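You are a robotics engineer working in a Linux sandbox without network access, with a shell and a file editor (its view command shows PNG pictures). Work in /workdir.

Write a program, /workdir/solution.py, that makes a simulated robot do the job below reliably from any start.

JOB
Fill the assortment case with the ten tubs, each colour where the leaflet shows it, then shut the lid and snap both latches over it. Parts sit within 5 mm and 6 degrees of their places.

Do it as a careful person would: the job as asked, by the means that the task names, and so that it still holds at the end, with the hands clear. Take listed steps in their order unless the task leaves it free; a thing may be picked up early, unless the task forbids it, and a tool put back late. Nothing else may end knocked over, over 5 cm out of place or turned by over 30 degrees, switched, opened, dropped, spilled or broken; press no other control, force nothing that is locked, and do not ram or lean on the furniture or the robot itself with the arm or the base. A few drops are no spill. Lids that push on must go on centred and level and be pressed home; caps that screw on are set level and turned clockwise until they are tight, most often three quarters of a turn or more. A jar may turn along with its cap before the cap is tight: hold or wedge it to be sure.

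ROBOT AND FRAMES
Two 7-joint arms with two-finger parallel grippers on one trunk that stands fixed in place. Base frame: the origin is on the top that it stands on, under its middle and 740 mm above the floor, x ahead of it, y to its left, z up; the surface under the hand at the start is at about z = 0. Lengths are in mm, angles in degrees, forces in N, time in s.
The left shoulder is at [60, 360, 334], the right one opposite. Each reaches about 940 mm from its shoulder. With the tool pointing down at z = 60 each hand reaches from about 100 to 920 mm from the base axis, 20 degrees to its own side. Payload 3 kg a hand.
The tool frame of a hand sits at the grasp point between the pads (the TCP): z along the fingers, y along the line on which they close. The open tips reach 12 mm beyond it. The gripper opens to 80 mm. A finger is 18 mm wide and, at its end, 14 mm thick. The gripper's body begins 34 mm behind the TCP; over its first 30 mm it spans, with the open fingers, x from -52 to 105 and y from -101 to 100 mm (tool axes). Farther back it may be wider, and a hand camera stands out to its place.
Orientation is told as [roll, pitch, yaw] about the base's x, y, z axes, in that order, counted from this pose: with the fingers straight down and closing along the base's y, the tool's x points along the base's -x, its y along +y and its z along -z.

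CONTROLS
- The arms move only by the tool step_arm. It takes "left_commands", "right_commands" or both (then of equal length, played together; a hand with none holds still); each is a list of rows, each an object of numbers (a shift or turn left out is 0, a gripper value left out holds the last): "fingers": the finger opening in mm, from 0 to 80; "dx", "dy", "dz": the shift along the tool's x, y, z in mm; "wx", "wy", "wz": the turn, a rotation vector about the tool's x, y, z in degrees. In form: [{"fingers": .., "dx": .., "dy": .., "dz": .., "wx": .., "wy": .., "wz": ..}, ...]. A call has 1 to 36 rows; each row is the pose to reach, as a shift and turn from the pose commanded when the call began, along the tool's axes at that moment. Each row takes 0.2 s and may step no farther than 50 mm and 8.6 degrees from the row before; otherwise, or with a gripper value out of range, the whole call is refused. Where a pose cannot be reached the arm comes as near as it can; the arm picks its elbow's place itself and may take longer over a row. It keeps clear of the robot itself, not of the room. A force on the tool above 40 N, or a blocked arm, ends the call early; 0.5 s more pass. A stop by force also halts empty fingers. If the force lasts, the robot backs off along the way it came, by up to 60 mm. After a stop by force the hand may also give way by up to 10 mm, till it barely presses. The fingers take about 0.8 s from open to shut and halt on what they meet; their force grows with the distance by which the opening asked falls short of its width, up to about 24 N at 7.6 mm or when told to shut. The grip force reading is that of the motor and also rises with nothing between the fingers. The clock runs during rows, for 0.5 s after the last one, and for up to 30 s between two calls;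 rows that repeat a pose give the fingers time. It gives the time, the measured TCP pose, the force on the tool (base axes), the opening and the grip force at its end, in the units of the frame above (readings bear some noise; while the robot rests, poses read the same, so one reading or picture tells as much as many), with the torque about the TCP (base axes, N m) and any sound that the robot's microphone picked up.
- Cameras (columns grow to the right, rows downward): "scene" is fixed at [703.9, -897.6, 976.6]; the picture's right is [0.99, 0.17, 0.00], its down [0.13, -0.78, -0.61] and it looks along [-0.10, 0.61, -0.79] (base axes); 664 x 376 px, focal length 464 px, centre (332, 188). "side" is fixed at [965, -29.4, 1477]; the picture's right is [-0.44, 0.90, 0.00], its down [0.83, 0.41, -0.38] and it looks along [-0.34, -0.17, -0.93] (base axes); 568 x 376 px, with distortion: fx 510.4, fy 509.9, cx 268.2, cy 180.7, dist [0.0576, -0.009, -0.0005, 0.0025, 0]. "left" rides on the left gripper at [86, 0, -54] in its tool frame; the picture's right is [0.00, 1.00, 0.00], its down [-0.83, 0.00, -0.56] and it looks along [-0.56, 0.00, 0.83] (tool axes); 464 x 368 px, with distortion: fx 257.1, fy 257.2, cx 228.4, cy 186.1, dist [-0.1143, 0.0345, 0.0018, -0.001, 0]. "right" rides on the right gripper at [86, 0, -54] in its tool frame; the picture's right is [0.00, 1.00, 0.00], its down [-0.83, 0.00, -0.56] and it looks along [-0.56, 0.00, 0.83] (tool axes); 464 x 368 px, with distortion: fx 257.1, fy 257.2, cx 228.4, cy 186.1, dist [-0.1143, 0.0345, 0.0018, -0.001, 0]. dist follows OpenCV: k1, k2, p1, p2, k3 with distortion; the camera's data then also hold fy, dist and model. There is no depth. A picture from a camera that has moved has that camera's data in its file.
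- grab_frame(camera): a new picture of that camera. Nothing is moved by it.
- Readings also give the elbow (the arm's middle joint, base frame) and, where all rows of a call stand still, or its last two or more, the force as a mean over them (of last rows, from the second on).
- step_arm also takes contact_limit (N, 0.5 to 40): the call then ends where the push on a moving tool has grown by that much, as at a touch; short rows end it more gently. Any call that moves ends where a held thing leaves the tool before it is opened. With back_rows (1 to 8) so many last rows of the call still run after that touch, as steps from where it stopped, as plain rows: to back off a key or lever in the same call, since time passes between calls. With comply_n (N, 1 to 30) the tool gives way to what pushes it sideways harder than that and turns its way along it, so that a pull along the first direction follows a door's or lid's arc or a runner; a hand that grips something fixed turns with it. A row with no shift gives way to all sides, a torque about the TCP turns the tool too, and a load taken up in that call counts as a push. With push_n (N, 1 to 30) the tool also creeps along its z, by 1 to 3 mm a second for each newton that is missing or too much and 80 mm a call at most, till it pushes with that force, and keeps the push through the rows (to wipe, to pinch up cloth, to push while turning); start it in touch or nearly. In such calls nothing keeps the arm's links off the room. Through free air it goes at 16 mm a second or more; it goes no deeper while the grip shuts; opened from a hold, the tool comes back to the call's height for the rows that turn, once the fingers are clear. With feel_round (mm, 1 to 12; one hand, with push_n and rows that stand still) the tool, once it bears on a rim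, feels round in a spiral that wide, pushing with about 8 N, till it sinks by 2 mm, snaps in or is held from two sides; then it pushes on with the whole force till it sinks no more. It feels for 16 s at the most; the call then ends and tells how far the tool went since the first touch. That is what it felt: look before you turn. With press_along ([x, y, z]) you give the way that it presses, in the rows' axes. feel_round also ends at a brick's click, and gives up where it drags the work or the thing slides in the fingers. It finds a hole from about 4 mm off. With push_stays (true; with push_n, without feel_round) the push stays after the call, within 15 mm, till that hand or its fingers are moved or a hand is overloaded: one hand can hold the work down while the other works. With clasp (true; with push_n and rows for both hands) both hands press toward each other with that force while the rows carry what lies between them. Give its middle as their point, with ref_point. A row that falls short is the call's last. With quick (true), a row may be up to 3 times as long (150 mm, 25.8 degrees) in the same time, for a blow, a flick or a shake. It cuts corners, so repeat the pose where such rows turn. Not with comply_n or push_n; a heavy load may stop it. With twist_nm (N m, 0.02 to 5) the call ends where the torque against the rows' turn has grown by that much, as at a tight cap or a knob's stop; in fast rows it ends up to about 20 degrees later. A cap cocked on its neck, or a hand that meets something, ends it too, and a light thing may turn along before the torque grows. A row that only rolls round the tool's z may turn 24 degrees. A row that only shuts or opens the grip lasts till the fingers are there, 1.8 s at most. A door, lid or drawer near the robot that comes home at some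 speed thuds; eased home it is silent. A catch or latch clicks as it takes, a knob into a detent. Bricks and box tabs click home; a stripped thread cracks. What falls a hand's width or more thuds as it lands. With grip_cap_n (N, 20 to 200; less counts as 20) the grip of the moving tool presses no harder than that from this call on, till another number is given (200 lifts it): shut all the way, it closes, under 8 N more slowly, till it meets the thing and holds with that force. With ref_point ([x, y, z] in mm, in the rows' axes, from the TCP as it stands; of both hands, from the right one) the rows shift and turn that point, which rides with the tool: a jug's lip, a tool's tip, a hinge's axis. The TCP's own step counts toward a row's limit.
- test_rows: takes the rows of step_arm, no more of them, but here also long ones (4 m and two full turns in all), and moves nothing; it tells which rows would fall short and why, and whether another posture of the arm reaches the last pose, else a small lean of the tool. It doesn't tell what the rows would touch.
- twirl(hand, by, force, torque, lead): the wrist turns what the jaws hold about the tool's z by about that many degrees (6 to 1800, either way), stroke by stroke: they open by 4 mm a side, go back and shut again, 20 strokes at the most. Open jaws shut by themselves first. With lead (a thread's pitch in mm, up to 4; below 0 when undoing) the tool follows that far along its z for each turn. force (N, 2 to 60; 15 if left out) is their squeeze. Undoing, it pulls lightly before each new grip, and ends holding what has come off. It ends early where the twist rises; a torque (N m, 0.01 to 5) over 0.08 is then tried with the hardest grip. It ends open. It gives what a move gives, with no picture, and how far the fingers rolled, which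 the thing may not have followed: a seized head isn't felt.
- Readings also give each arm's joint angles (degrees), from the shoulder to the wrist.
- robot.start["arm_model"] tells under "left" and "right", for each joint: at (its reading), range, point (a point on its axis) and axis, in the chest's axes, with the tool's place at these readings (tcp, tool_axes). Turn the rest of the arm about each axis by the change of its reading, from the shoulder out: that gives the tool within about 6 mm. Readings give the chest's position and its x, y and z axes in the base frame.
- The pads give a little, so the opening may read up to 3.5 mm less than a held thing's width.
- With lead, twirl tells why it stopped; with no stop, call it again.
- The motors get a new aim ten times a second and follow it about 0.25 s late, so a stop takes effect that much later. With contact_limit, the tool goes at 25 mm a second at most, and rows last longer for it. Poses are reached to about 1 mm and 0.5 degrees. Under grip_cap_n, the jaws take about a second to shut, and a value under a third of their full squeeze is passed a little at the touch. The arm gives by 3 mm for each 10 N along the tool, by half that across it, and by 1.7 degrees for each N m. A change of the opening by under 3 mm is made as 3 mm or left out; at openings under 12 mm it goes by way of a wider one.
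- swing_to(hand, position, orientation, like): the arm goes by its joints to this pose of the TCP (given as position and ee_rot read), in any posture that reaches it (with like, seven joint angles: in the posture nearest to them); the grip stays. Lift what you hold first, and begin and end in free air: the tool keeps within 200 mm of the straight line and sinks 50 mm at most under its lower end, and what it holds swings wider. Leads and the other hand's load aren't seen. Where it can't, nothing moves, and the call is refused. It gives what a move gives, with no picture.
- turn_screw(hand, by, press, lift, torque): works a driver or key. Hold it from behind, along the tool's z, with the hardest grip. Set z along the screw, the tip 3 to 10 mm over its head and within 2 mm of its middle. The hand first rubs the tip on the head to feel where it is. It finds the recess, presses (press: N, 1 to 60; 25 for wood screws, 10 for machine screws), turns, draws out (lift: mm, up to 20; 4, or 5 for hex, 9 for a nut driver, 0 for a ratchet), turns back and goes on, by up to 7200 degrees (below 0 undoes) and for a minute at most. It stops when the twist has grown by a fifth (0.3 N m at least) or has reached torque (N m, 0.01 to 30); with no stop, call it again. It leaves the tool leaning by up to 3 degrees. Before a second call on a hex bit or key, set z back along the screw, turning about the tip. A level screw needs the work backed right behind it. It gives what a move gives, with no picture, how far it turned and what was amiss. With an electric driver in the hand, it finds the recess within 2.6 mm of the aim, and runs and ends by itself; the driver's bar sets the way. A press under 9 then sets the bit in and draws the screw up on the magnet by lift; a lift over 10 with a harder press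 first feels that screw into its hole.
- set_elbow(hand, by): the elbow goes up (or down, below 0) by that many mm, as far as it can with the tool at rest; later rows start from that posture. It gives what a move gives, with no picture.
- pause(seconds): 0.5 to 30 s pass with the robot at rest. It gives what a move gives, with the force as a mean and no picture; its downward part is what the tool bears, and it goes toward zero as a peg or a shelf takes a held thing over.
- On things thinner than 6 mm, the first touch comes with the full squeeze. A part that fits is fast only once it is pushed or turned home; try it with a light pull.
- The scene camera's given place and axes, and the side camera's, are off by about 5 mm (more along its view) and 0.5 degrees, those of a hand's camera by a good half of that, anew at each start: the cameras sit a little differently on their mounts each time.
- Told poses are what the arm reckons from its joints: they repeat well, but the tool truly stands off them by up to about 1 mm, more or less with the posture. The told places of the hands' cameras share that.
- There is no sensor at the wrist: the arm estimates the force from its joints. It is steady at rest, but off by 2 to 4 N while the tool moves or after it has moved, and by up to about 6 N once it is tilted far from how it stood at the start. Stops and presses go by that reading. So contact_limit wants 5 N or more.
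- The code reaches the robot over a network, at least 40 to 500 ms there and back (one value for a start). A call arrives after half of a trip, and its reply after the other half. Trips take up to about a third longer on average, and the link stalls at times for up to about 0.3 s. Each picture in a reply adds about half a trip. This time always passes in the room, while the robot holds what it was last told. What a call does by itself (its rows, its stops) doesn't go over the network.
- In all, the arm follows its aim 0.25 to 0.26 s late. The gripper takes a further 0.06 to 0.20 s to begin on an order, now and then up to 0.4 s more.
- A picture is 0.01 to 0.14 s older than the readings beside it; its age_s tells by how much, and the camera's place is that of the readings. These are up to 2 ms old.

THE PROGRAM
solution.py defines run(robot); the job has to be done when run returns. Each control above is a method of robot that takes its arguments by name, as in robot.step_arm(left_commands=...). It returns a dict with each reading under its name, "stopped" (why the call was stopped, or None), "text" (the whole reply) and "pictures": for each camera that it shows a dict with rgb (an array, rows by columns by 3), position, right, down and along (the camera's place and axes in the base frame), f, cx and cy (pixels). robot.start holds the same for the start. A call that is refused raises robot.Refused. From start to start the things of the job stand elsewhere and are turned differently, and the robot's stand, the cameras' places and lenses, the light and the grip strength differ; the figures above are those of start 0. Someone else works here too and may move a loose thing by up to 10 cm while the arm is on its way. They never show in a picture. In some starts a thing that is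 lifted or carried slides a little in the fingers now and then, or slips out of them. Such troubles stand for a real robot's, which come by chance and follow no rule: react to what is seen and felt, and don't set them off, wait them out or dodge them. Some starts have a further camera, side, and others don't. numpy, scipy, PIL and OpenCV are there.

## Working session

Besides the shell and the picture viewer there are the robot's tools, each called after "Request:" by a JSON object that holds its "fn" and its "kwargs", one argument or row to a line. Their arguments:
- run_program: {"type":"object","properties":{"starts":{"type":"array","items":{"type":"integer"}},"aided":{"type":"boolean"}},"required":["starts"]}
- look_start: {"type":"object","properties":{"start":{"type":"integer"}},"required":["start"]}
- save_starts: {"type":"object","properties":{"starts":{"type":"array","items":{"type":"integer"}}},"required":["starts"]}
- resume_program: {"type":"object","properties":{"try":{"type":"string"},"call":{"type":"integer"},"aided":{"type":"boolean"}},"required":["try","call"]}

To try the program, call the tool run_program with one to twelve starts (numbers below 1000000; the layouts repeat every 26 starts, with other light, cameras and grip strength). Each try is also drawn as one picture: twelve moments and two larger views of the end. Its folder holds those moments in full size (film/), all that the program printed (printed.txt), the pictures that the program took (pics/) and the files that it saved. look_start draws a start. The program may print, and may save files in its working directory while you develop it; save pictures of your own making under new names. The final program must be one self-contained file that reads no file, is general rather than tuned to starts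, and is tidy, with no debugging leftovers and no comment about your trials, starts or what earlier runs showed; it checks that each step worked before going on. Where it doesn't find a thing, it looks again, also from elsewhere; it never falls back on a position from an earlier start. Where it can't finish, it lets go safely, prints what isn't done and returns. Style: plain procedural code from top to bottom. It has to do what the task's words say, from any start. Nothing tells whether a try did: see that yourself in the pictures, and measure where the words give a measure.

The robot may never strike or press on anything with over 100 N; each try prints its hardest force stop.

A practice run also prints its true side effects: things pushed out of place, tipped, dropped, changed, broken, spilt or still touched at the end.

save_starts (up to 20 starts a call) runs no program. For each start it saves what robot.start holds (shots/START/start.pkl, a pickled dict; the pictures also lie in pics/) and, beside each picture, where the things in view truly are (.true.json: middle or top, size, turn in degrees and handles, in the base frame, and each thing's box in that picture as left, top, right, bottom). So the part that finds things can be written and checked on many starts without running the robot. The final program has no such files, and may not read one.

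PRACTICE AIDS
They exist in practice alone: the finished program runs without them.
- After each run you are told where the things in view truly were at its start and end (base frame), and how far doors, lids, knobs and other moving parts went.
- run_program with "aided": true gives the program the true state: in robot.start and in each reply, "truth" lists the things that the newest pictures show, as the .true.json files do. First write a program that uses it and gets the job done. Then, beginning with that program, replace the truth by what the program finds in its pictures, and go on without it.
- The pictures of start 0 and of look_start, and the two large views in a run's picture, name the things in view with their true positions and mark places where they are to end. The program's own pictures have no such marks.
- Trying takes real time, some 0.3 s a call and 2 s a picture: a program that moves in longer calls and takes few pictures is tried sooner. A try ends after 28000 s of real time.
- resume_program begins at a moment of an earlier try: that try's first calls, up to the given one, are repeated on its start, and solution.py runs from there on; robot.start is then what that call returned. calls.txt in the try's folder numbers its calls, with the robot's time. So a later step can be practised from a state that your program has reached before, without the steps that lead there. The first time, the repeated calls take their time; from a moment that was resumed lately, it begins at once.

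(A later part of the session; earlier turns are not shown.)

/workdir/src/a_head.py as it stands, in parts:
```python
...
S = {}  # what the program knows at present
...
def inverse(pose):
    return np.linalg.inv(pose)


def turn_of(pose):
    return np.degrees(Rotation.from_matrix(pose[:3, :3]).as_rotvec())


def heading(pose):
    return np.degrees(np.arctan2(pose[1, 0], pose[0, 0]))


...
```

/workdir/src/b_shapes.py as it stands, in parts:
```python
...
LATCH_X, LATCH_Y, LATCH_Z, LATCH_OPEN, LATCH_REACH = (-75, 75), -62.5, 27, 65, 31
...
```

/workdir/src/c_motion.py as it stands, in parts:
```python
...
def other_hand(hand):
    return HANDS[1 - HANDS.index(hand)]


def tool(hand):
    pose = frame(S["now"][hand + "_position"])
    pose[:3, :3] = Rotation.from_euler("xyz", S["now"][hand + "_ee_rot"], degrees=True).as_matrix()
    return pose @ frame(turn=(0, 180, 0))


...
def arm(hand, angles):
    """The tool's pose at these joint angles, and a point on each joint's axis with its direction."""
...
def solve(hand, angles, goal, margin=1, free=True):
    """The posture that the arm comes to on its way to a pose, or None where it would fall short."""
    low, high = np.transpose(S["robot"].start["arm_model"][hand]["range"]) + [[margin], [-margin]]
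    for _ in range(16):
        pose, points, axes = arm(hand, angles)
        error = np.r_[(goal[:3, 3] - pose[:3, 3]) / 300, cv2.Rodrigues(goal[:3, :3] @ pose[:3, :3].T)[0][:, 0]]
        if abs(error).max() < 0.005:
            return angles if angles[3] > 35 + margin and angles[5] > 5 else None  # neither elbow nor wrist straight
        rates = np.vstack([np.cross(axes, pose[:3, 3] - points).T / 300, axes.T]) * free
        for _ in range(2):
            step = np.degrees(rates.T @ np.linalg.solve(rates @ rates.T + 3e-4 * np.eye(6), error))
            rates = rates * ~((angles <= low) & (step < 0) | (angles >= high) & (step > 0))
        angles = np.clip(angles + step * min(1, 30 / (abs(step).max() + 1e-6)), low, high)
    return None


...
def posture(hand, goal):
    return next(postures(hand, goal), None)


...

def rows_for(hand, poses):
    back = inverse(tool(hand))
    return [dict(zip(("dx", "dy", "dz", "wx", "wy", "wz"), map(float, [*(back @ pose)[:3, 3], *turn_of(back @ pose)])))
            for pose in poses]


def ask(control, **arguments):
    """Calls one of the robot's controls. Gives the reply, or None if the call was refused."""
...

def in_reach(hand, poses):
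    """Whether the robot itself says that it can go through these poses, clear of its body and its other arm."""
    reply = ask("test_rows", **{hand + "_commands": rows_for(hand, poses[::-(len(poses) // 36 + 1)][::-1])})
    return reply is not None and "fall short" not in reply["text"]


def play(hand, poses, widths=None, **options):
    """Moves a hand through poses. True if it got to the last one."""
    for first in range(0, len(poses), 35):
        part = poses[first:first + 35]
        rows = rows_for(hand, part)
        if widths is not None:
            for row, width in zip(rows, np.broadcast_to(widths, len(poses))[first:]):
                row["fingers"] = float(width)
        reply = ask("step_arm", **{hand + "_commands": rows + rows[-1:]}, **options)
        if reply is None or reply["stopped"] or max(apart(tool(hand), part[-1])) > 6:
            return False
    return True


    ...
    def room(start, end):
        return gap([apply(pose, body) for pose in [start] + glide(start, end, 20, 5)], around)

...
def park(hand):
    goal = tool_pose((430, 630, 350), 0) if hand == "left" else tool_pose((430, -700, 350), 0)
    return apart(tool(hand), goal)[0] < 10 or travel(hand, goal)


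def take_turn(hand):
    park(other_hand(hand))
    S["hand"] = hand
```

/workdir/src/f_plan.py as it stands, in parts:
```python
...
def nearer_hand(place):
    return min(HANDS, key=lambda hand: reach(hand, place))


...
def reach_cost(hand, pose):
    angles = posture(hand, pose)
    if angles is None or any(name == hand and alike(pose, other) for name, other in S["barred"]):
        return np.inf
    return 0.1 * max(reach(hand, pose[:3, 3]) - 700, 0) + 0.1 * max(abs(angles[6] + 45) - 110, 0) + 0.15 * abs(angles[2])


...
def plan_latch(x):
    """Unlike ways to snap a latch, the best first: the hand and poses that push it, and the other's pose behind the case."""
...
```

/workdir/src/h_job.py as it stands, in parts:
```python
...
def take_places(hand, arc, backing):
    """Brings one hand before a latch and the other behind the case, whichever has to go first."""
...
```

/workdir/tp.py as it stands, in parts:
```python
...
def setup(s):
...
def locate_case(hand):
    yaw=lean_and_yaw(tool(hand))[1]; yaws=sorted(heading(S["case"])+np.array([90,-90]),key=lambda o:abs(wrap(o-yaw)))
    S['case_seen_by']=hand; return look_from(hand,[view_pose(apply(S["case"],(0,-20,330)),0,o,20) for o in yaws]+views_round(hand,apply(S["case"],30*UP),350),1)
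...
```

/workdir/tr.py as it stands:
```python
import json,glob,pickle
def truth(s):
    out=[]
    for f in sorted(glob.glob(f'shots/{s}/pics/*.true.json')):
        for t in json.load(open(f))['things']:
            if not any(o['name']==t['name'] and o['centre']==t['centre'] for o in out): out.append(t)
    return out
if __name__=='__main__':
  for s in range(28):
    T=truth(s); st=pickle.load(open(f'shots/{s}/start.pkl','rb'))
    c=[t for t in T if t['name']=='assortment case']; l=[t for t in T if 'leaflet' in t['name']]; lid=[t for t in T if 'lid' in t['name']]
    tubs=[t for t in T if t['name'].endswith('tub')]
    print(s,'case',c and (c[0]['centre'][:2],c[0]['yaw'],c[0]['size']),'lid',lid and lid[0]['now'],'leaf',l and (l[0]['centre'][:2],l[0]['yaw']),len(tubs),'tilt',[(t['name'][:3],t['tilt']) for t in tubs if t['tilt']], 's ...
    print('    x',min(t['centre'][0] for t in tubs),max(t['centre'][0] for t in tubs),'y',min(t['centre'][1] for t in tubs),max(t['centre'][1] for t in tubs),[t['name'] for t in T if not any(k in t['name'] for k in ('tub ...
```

```bash
cd /workdir; python3 - <<'E'
p='src/c_motion.py'; s=open(p).read()
s=s.replace('''    low, high = np.transpose(S["robot"].start["arm_model"][hand]["range"]) + [[margin], [-margin]]
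''','''    low, high = np.transpose(S["robot"].start["arm_model"][hand]["range"]) + [[margin], [-margin]]
    least_bend = min(35 + margin, angles[3] - 1)  # of the elbow
''')
s=s.replace("return angles if angles[3] > 35 + margin and angles[5] > 5 else None  # neither elbow nor wrist straight","return angles if angles[3] > least_bend else None")
a=s.index('def rows_for'); b=s.index('def ask')
s=s[:a]+'''def rows_for(hand, poses):
    back = inverse(tool(hand))
    return [dict(zip(("dx", "dy", "dz", "wx", "wy", "wz"), map(float, [*(back @ pose)[:3, 3], *turn_of(back @ pose)])))
            for pose in poses]


'''+s[b:]
a=s.index('def in_reach'); b=s.index('def play')
s=s[:a]+'''def in_reach(hand, poses):
    """Whether the robot itself says that it can go through these poses, clear of its body and its other arm."""
    rows, turn = rows_for(hand, poses[::-(len(poses) // 36 + 1)][::-1]), np.zeros(3)
    for row in rows:  # a turn has to count on past half a circle
        short = np.array([row["wx"], row["wy"], row["wz"]])
        turn = min(short, short * (1 - 360 / (np.linalg.norm(short) + 1e-6)), key=lambda way: np.linalg.norm(way - turn))
        row["wx"], row["wy"], row["wz"] = turn.tolist()
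    reply = ask("test_rows", **{hand + "_commands": rows})
    return reply is not None and "fall short" not in reply["text"]


'''+s[b:]
s=s.replace('''def take_turn(hand):
    park(other_hand(hand))
    S["hand"] = hand''','''def take_turn(hand):
    """Clears the way for a hand. False if the other one can't make room."""
    S["hand"] = hand
    return park(other_hand(hand)) or park(hand) and park(other_hand(hand))''')
open(p,'w').write(s)
E
cat > a_.py <<'E'
from tp import *
import tp
def load(run,lay):
    setup(lay); e=pickle.load(open(f'runs/{run}/states.pkl','rb'))['end']
    for k in ('case','tubs','slots','leaflet','lid'): S[k]=e[k]
for run,lay in (('017_start37',11),('017_start40',14),('017_start45',19)):
    load(run,lay); print(run,S['case'][:2,3],heading(S['case']),S['leaflet'][:2,3],heading(S['leaflet']))
    for x in LATCH_X:
        plans=plan_latch(x); out=[]
        for h,arc,back in plans[:5]:
            o=other_hand(h); q=posture(o,back); load(run,lay); locate_case(nearer_hand(S['case'][:3,3]))
            out.append((h[0],round(reach_cost(o,back)),q[[2,3,5,6]].round().tolist(),take_places(h,arc,back)))
        print(' ',x,len(plans),*out,sep='\n    ')
E
python3 a_.py 2>&1 | cut -c1-150
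```

```text
017_start37 [ 478.1 -180.9] 84.36166173984996 [349.8  50.5] 89.30216540912042
   SHORT right [-72.6 -40.3  94.9 174.  -46.1 -33.   84.6] [ 379.9 -246.6   76.2] move come_down
   SHORT right [-72.6 -40.3  94.9 174.  -46.1 -33.   84.6] [ 379.9 -246.6   76.2] move come_down
   SHORT left [  44.8   73.1    1.9   37.5   14.    58.6 -206.6] [ 629.  -267.4  128.1] move draw_back
 
    -75
    4
    ('l', 11, [64.0, 161.0, 34.0, 76.0], False)
    ('l', 10, [70.0, 161.0, 43.0, -59.0], False)
    ('l', 15, [72.0, 164.0, 58.0, 108.0], False)
    ('l', 15, [72.0, 164.0, 58.0, 108.0], False)
 
    75
    3
    ('l', 9, [59.0, 148.0, 31.0, -36.0], False)
    ('r', 9, [59.0, 124.0, 33.0, -71.0], True)
    ('l', 10, [66.0, 147.0, 36.0, -68.0], True)
017_start40 [ 431.5 -232.6] 86.45935031787317 [289.2  71.8] 94.03589060016127
   SHORT left [  48.5   77.     5.9   36.7    8.3   53.7 -198.5] [ 575.5 -312.9   88.1] move draw_back
 
    -75
    5
    ('r', 4, [0.0, 64.0, 69.0, 80.0], False)
    ('r', 4, [0.0, 64.0, 69.0, 80.0], False)
    ('l', 9, [61.0, 167.0, 30.0, 10.0], False)
    ('l', 9, [62.0, 167.0, 30.0, 40.0], False)
    ('l', 9, [61.0, 167.0, 30.0, 10.0], False)
 
    75
    4
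    ('l', 10, [66.0, 159.0, 32.0, -37.0], False)
    ('l', 11, [67.0, 159.0, 37.0, 78.0], False)
    ('r', 9, [61.0, 115.0, 57.0, 51.0], True)
    ('r', 9, [59.0, 121.0, 37.0, -62.0], True)
017_start45 [ 484.9 -226.3] -46.66859252993477 [302.8 -12.3] 83.70452849531155
 
    -75
    10
    ('r', 0, [0.0, 101.0, 47.0, -124.0], True)
    ('r', 0, [0.0, 101.0, 47.0, 56.0], True)
    ('r', 0, [0.0, 104.0, 39.0, -50.0], True)
    ('r', 0, [0.0, 101.0, 47.0, -124.0], True)
    ('r', 2, [0.0, 104.0, 39.0, -170.0], True)
 
    75
    14
    ('r', 9, [0.0, 46.0, 64.0, -99.0], True)
    ('r', 9, [0.0, 45.0, 65.0, -39.0], True)
    ('r', 10, [0.0, 45.0, 65.0, -159.0], True)
    ('r', 9, [0.0, 73.0, 39.0, -122.0], True)
    ('r', 9, [0.0, 73.0, 39.0, 58.0], True)
```

```bash
cd /workdir && ls && wc -l src/*.py && cat src/a_head.py src/b_shapes.py
```

```text
a_.py
base.py
c0.py
cam.py
data.py
e1.py
e2.py
fit0.py
fit1.py
fit2.py
k0.py
k1.py
lg.py
mont.py
pics
rl.py
runs
sheet.py
shots
solution.py
src
src_014
start0
t1.py
t2.py
tc.py
tile.py
tl.py
tm.py
tp.py
tq.py
tr.py
tv.py
tz.py
v
x1.py
x2.py
x3.py
zoom.py
  112 src/a_head.py
   94 src/b_shapes.py
  231 src/c_motion.py
  256 src/d_vision.py
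  214 src/e_find.py
  240 src/f_plan.py
  129 src/g_look.py
  349 src/h_job.py
   97 src/z_dev.py
 1722 total
"""Fills the assortment case as its leaflet shows, shuts the lid and snaps both latches.

Poses are 4x4 matrices in the base frame (mm, degrees). A solid is an array of its eight corners.
"""
import itertools

import cv2
import numpy as np
from scipy.ndimage import gaussian_filter, gaussian_filter1d, maximum_filter, minimum_filter
from scipy.spatial.transform import Rotation

HANDS = ("right", "left")
SIDE = dict(right=1, left=-1)  # the arms mirror each other
UP = np.array([0.0, 0.0, 1.0])
S = {}  # what the program knows at present


# ---------------------------------------------------------------- geometry

CORNERS = np.array([[-1, -1], [1, -1], [1, 1], [-1, 1]])
FACES = np.array([(0, 3, 2, 1), (4, 5, 6, 7), (0, 1, 5, 4), (1, 2, 6, 5), (2, 3, 7, 6), (3, 0, 4, 7)])
FACE_LEFT_OF = {(face[i - 1], face[i]): n for n, face in enumerate(FACES) for i in range(4)}
EDGES = np.array([(a, b, n, FACE_LEFT_OF[b, a]) for (a, b), n in FACE_LEFT_OF.items() if a < b])
NO_FACE = 6


def frame(place=(0, 0, 0), turn=(0, 0, 0)):
    """A pose from a place and a rotation vector."""
    pose = np.eye(4)
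    pose[:3, :3] = cv2.Rodrigues(np.radians(np.array(turn, float)))[0]
    pose[:3, 3] = place
    return pose


def apply(pose, points):
    return np.asarray(points, float) @ pose[:3, :3].T + pose[:3, 3]


def inverse(pose):
    return np.linalg.inv(pose)


def turn_of(pose):
    return np.degrees(Rotation.from_matrix(pose[:3, :3]).as_rotvec())


def heading(pose):
    return np.degrees(np.arctan2(pose[1, 0], pose[0, 0]))


def shifted(pose, by):
    return frame(by) @ pose


def raised(pose, height):
    return shifted(pose, UP * max(height - pose[2, 3], 0))


def apart(first, second):
    """The distance and the angle between two poses."""
    return np.linalg.norm(first[:3, 3] - second[:3, 3]), np.linalg.norm(turn_of(inverse(first) @ second))


def tool_pose(place, yaw, pitch=0):
    """The tool pointing down, turned by yaw, then leant about the line on which its fingers close."""
    return frame(place, (0, 0, yaw)) @ frame(turn=(0, 180 + pitch, 0))


def lean_and_yaw(pose):
    """Splits a tool pose into its lean from straight down (a rotation vector) and its yaw."""
    axis = np.cross(-UP, pose[:3, 2])
    size = np.linalg.norm(axis)
    lean = axis / max(size, 1e-9) * np.degrees(np.arctan2(size, -pose[2, 2]))
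    return lean, heading(frame(turn=-lean) @ pose) + 180


def wrap(angle):
    return (angle + 180) % 360 - 180


def ramp(value, zero, one):
    return np.clip((value - zero) / (one - zero), 0, 1)


def rectangle(xs, ys, z):
    return np.array([(xs[0], ys[0], z), (xs[1], ys[0], z), (xs[1], ys[1], z), (xs[0], ys[1], z)], float)


def block(xs, ys, zs):
    return np.vstack([rectangle(xs, ys, z) for z in zs])


def face_normals(solids):
    corners = solids[..., FACES, :]
    normals = np.cross(corners[..., 2, :] - corners[..., 0, :], corners[..., 3, :] - corners[..., 1, :])
    return normals / np.linalg.norm(normals, axis=-1, keepdims=True)


def gap(solids, others, far=30):
    """The least distance between two groups of solids, by separating axes, up to far; negative where they overlap."""
    solids, others = np.reshape(solids, (-1, 8, 3)), np.reshape(others, (-1, 8, 3))
    rough = np.maximum(solids.min(1)[:, None] - others.max(1), others.min(1) - solids.max(1)[:, None]).max(-1)
    mine, theirs = np.nonzero(rough < far)
    if not len(mine):
        return far
    first, second = solids[mine], others[theirs]
    sides = [solid[:, [1, 3, 4]] - solid[:, :1] for solid in (first, second)]
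    across = np.cross(sides[0][:, :, None], sides[1][:, None]).reshape(-1, 9, 3) + 1e-6
    across /= np.linalg.norm(across, axis=-1, keepdims=True)
    axes = np.concatenate([face_normals(first), face_normals(second), across], 1).transpose(0, 2, 1)
    first, second = first @ axes, second @ axes
    return min(far, np.maximum(first.min(1) - second.max(1), second.min(1) - first.max(1)).max(1).min())


# ---------------------------------------------------------------- the shapes of things

def outline(corners, edges):
    """What the pictures are matched with: corners, edges (two corners and the faces on either side) and faces."""
    normals = face_normals(corners[:8])
    return dict(corners=corners, edges=np.array(edges), normals=normals, levels=(corners[FACES[:, 0]] * normals).sum(1))


def tub_shape(half):
    """A tub's frame lies in its middle, with y along its 55 mm side. It has a lip and a window on top."""
    body = np.vstack([rectangle((2.6 - half, half - 2.6), (-24.3, 24.3), -22), rectangle((-half, half), (-27.5, 27.5), 22)])
    window = rectangle((8 - half, half - 8), (-17.5, 17.5), 22)
    under_lip = rectangle((1 - half, half - 1), (-26.5, 26.5), 20)
    window_edges = [(8 + (i + 1) % 4, 8 + i, 1, NO_FACE) for i in range(4)]
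    top_edges = [(4 + i, 4 + (i + 1) % 4, 1, NO_FACE) for i in range(4)]
    body_edges = [(a, b + 8 * (b == a + 4), left, right) for a, b, left, right in EDGES]
    corners = np.vstack([body, window, under_lip])
    return dict(outline(corners, body_edges + window_edges), solid=body, top=outline(corners, top_edges + window_edges))


COLOURS = ("orange", "white", "red", "yellow", "blue", "green")
BIG = ("orange", "white")
TUB = {colour: tub_shape(40.5 if colour in BIG else 20) for colour in COLOURS}
RESTS = [frame(turn=turn) for turn in ((0, 0, 0), (0, 87, 0), (86, 0, 0), (180, 0, 0))]

# The case's frame lies on the table under its middle, with y toward the hinge.
FLOOR, RIM, LID_TOP = 6.0, 50.5, 55.5
HINGE, LID_OPEN, LID_REACH = np.array([0, 61.5, 53]), 108, 133
LATCH_X, LATCH_Y, LATCH_Z, LATCH_OPEN, LATCH_REACH = (-75, 75), -62.5, 27, 65, 31
CASE = outline(block((-126, 126), (-59.3, 59.3), (0, RIM)), EDGES)
CASE_FRONT = outline(CASE["corners"], EDGES[(CASE["corners"][EDGES[:, :2], 1] < 0).any(1)])
SHUT_CASE = outline(block((-126, 126), (-59.3, 59.3), (0, LID_TOP)), CASE_FRONT["edges"])
WALLS = [block(xs, ys, (0, RIM)) for xs, ys in (((-126, 126), (-59.3, -56.3)), ((-126, 126), (56.3, 59.3)),
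                                                ((-126, -123), (-59.3, 59.3)), ((123, 126), (-59.3, 59.3)))]

# The leaflet's frame lies in the middle of its lower edge; the sheet leans back from there.
SHEET = frame((0, 0, 5), (62, 0, 0))
LEAFLET = outline(apply(SHEET, block((-210, 210), (0, 297), (-2, 0))), EDGES[(EDGES[:, :2] % 4 < 2).any(1)])
PLAN_MIDDLE, PLAN_CELL, POCKET = np.array([100.5, 47]), np.array([20.2, 28]), np.array([41, 56])

TABLE_TOP = block((-500, 1500), (-1500, 1500), (-50, 12))
HAND = [block((-20, 20), (-101, 101), (-70, -34)), block((-24, 24), (-101, 101), (-120, -70)),
        block((-53, -29), (-17, 17), (-82, -41)), block((68, 105), (-21, 21), (-82, -46)),
        block((20, 70), (-6, 6), (-96, -64)), block((-43, 43), (-43, 43), (-290, -98)),
        block((-25, 25), (-97, 97), (-158, -110))]
FOREARM = [block((-55, 55), (-55, 55), (-384, 48)), block((-48, 48), (55, 125), (-200, 42))]
CAMERA_AT, CAMERA_ALONG = np.array([86, 0, -54]), np.array([-0.563, 0, 0.8265])


def lid_solids(angle):
    hinge = frame(HINGE, (-angle, 0, 0))
    return apply(hinge, [block((-127, 127), (-122, 0), (-3, 3)), block((-31, 31), (-LID_REACH - 1, -120), (-3, 3))])


def latch_solid(x, angle):
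    return apply(frame((x, LATCH_Y, LATCH_Z), (angle, 0, 0)), block((-18, 18), (-1.5, 10.5), (0, LATCH_REACH + 0.5)))


def finger_solids(opening):
    y = opening / 2
    finger = [block((-9, 9), (y, y + 14), (-5, 12)),
              np.vstack([rectangle((-14, 14), (y, y + 30), -34), rectangle((-9, 9), (y, y + 14), -5)])]
    return [*finger, *(np.array(finger) * [-1, -1, 1])]


def tub_solid(tub):
    return apply(tub["pose"], TUB[tub["colour"]]["solid"])


def held_solid(pose):
    """The held tub with the tool at this pose."""
    return apply(pose @ inverse(S["held"]["grip"]), TUB[S["held"]["colour"]]["solid"])


def case_solids():
    parts = [*WALLS, *lid_solids(S["lid"]), *(latch_solid(x, angle) for x, angle in S["latches"].items())]
    return list(apply(S["case"], parts))


def seat_pose(slot):
    return S["case"] @ frame((*slot["place"], FLOOR + 22))


def things(leave_out=None):
    """All that is known to stand on the table."""
    solids = [tub_solid(tub) for tub in S["tubs"] if tub is not leave_out]
    if S["case"] is not None:
        solids += case_solids()
        solids += [apply(seat_pose(slot), TUB[slot["colour"]]["solid"]) for slot in S["slots"] if slot["filled"]]
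    if S["leaflet"] is not None:
        solids.append(apply(S["leaflet"], LEAFLET["corners"]))
    return solids
```

```bash
cd /workdir && cat src/c_motion.py
```

```text
# ---------------------------------------------------------------- the arms

def other_hand(hand):
    return HANDS[1 - HANDS.index(hand)]


def tool(hand):
    pose = frame(S["now"][hand + "_position"])
    pose[:3, :3] = Rotation.from_euler("xyz", S["now"][hand + "_ee_rot"], degrees=True).as_matrix()
    return pose @ frame(turn=(0, 180, 0))


def joints(hand):
    return np.array(S["now"][hand + "_joint angles"])


def opening(hand):
    return S["now"][hand + "_width"]


def force(hand):
    return np.array(S["now"][hand + "_ft_force"])


def arm(hand, angles):
    """The tool's pose at these joint angles, and a point on each joint's axis with its direction."""
    model = S["robot"].start["arm_model"][hand]
    pose, points, axes = S["chest"], [], []
    for at, point, axis, angle in zip(model["at"], np.array(model["point"]), np.array(model["axis"]), angles):
        points.append(apply(pose, point))
        axes.append(pose[:3, :3] @ axis)
        turn = frame(turn=axis * (angle - at))
        turn[:3, 3] = point - turn[:3, :3] @ point
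        pose = pose @ turn
    end = frame(model["tcp"])
    end[:3, :3] = np.transpose(model["tool_axes"])
    return pose @ end, np.array(points), np.array(axes)


def hand_solids(pose, *widths):
    return apply(pose, HAND + [solid for width in widths for solid in finger_solids(width)])


def arm_solids(hand, angles):
    """The forearm, which bulges toward the robot's middle."""
    _, points, axes = arm(hand, angles)
    along, inward = SIDE[hand] * axes[4:6]
    pose = frame(points[5])
    pose[:3, :3] = np.transpose([np.cross(inward, along), inward, along])
    return apply(pose, FOREARM)


def bearing(hand, pose):
    """In which direction from its shoulder the arm has to reach for a pose."""
    x, y, _ = apply(pose, (0, 0, -200)) - S["shoulder"][hand]
    return np.degrees(np.arctan2(y, x))


def solve(hand, angles, goal, margin=1, free=True):
    """The posture that the arm comes to on its way to a pose, or None where it would fall short."""
    low, high = np.transpose(S["robot"].start["arm_model"][hand]["range"]) + [[margin], [-margin]]
    least_bend = min(35 + margin, angles[3] - 1)  # of the elbow
    for _ in range(16):
        pose, points, axes = arm(hand, angles)
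        error = np.r_[(goal[:3, 3] - pose[:3, 3]) / 300, cv2.Rodrigues(goal[:3, :3] @ pose[:3, :3].T)[0][:, 0]]
        if abs(error).max() < 0.005:
            return angles if angles[3] > least_bend else None
        rates = np.vstack([np.cross(axes, pose[:3, 3] - points).T / 300, axes.T]) * free
        for _ in range(2):
            step = np.degrees(rates.T @ np.linalg.solve(rates @ rates.T + 3e-4 * np.eye(6), error))
            rates = rates * ~((angles <= low) & (step < 0) | (angles >= high) & (step > 0))
        angles = np.clip(angles + step * min(1, 30 / (abs(step).max() + 1e-6)), low, high)
    return None


def postures(hand, goal):
    """The clear postures in which the arm reaches a pose with room to spare: elbow up, then swung to either side."""
    outward = SIDE[hand] * bearing(hand, goal)
    roll = wrap(outward - SIDE[hand] * lean_and_yaw(goal)[1] + 45) - 45
    in_range = np.linalg.norm((apply(goal, (0, 0, -200)) - S["shoulder"][hand])[:2]) < 840
    for lift, swing, fixed in ((30, 0, 2), (30, 0, 7), (38, 60, 1), (38, -60, 1), (58, 70, 1), (58, -70, 1)) if in_range else ():
        angles = solve(hand, np.array([outward - 0.9 * swing, lift, swing, 130, -swing, 50, roll]), goal, 6, np.arange(7) != fixed)
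        if angles is not None and angles[5] > (30 if swing else 18) and gap(arm_solids(hand, angles), things()) > 14:
            yield angles


def posture(hand, goal):
    return next(postures(hand, goal), None)


def glide(start, goal, step=35, degrees=8, full_turns=0):
    """Poses in even steps from start to goal; with a full turn the wrist goes the other way round."""
    (lean, yaw), (last_lean, last_yaw) = lean_and_yaw(start), lean_and_yaw(goal)
    turn, shift = wrap(last_yaw - yaw) + 360 * full_turns, goal[:3, 3] - start[:3, 3]
    count = int(max(np.linalg.norm(shift) / step, np.hypot(np.linalg.norm(last_lean - lean), 1.05 * turn) / degrees)) + 1
    return [frame(start[:3, 3] + shift * part, lean + (last_lean - lean) * part) @ tool_pose((0, 0, 0), yaw + turn * part)
            for part in np.arange(1, count + 1) / count]


def follow(hand, angles, stations):
    """The legs from each of these poses to the next and the postures on the way, or None where the arm can't follow."""
    legs, chain = [], [angles]
    for start, goal in itertools.pairwise(stations):
        turn = wrap(lean_and_yaw(goal)[1] - lean_and_yaw(start)[1])
        roll = chain[-1][6] + 45 + SIDE[hand] * (wrap(bearing(hand, goal) - bearing(hand, start)) - turn)
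        legs.append(glide(start, goal, full_turns=SIDE[hand] * round(roll / 360) * (abs(turn) > 20)))
        for pose in legs[-1]:
            chain.append(solve(hand, chain[-1], pose))
            if chain[-1] is None:
                return None
    return legs, chain


def rows_for(hand, poses):
    back = inverse(tool(hand))
    return [dict(zip(("dx", "dy", "dz", "wx", "wy", "wz"), map(float, [*(back @ pose)[:3, 3], *turn_of(back @ pose)])))
            for pose in poses]


def ask(control, **arguments):
    """Calls one of the robot's controls. Gives the reply, or None if the call was refused."""
    try:
        reply = getattr(S["robot"], control)(**arguments)
    except S["robot"].Refused:
        return None
    S["now"].update(reply)
    S["heard"] += str(reply.get("heard", ""))
    return reply


def in_reach(hand, poses):
    """Whether the robot itself says that it can go through these poses, clear of its body and its other arm."""
    rows, turn = rows_for(hand, poses[::-(len(poses) // 36 + 1)][::-1]), np.zeros(3)
    for row in rows:  # a turn has to count on past half a circle
        short = np.array([row["wx"], row["wy"], row["wz"]])
        turn = min(short, short * (1 - 360 / (np.linalg.norm(short) + 1e-6)), key=lambda way: np.linalg.norm(way - turn))
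        row["wx"], row["wy"], row["wz"] = turn.tolist()
    reply = ask("test_rows", **{hand + "_commands": rows})
    return reply is not None and "fall short" not in reply["text"]


def play(hand, poses, widths=None, **options):
    """Moves a hand through poses. True if it got to the last one."""
    for first in range(0, len(poses), 35):
        part = poses[first:first + 35]
        rows = rows_for(hand, part)
        if widths is not None:
            for row, width in zip(rows, np.broadcast_to(widths, len(poses))[first:]):
                row["fingers"] = float(width)
        reply = ask("step_arm", **{hand + "_commands": rows + rows[-1:]}, **options)
        if reply is None or reply["stopped"] or max(apart(tool(hand), part[-1])) > 6:
            return False
    return True


def move(hand, goal, step=25):
    return play(hand, glide(tool(hand), goal, step))


def feel(hand, goal, limit=8):
    """Moves slowly toward a pose and stops at a touch. Gives the distance that was left."""
    play(hand, glide(tool(hand), goal, 4, 2), contact_limit=limit)
    return apart(tool(hand), goal)[0]


def set_fingers(hand, width):
    ask("step_arm", **{hand + "_commands": [dict(fingers=float(width))] * 2})


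def route(hand, goal, width=None, onward=()):
    """The legs of the lowest clear way to a pose (up, across, down) after which the arm can go onward, or None."""
    here, other = tool(hand), other_hand(hand)
    around = [TABLE_TOP, *things(), *hand_solids(tool(other), opening(other)), *arm_solids(other, joints(other))]
    body = list(hand_solids(np.eye(4), opening(hand), opening(hand) if width is None else width))
    if S["held"] and hand == S["hand"]:
        body.append(held_solid(np.eye(4)))

    def room(start, end):
        return gap([apply(pose, body) for pose in [start] + glide(start, end, 20, 5)], around)

    for height in (0, 150, 190, 230, 270, 320, 380):
        start, end = raised(here, height), raised(goal, height)
        if any(room(low, high) < min(room(low, low) - 1.5, 10) or room(high, high) < 16 for low, high in ((here, start), (goal, end))):
            continue
        legs, chain = follow(hand, joints(hand), [here, start, end, goal, *onward]) or (None, None)
        if not legs or min(room(*step) for step in itertools.pairwise([start] + legs[1])) < 16:
            continue
        arms = [arm_solids(hand, angles) for angles in chain]
        if gap(arms, around) > min(gap(arms[0], around) - 1, 8) and in_reach(hand, [*itertools.chain(*legs)]):
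            return legs[:3]
    return None


def go_along(hand, legs, width=None):
    return legs is not None and all(max(apart(tool(hand), leg[-1])) < 1.5 or play(hand, leg, width) for leg in legs)


def swing_over(hand, goal, onward):
    """Brings the arm high over a pose by its joints, in a posture from which it can go down to it and onward."""
    high, here = raised(goal, 360), tool(hand)
    ways = (follow(hand, angles, [*onward[::-1], goal, high]) for angles in postures(hand, [goal, *onward][-1]))
    turn = Rotation.from_matrix((high @ frame(turn=(0, 180, 0)))[:3, :3]).as_euler("xyz", degrees=True)
    for _, chain in filter(None, ways):
        if gap([arm_solids(hand, angles) for angles in chain], things()) < 8:
            continue
        for place in (high[:3, 3], (max(here[0, 3], 480), here[1, 3], 360), (500, -300 * SIDE[hand], 380)):
            if go_along(hand, route(hand, tool_pose(place, lean_and_yaw(tool(hand))[1]))) and ask(
                    "swing_to", hand=hand, position=high[:3, 3].tolist(), orientation=turn.tolist(), like=chain[-1].tolist()):
                return True
    return False


def travel(hand, goal, width=None, onward=()):
    """Takes a hand to a pose through free air. True if it got there."""
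    legs = route(hand, goal, width, onward)
    if legs is None and swing_over(hand, goal, onward):
        legs = route(hand, goal, width, onward)
    return go_along(hand, legs, width)


def park(hand):
    goal = tool_pose((430, 630, 350), 0) if hand == "left" else tool_pose((430, -700, 350), 0)
    return apart(tool(hand), goal)[0] < 10 or travel(hand, goal)


def take_turn(hand):
    """Clears the way for a hand. False if the other one can't make room."""
    S["hand"] = hand
    return park(other_hand(hand)) or park(hand) and park(other_hand(hand))
```

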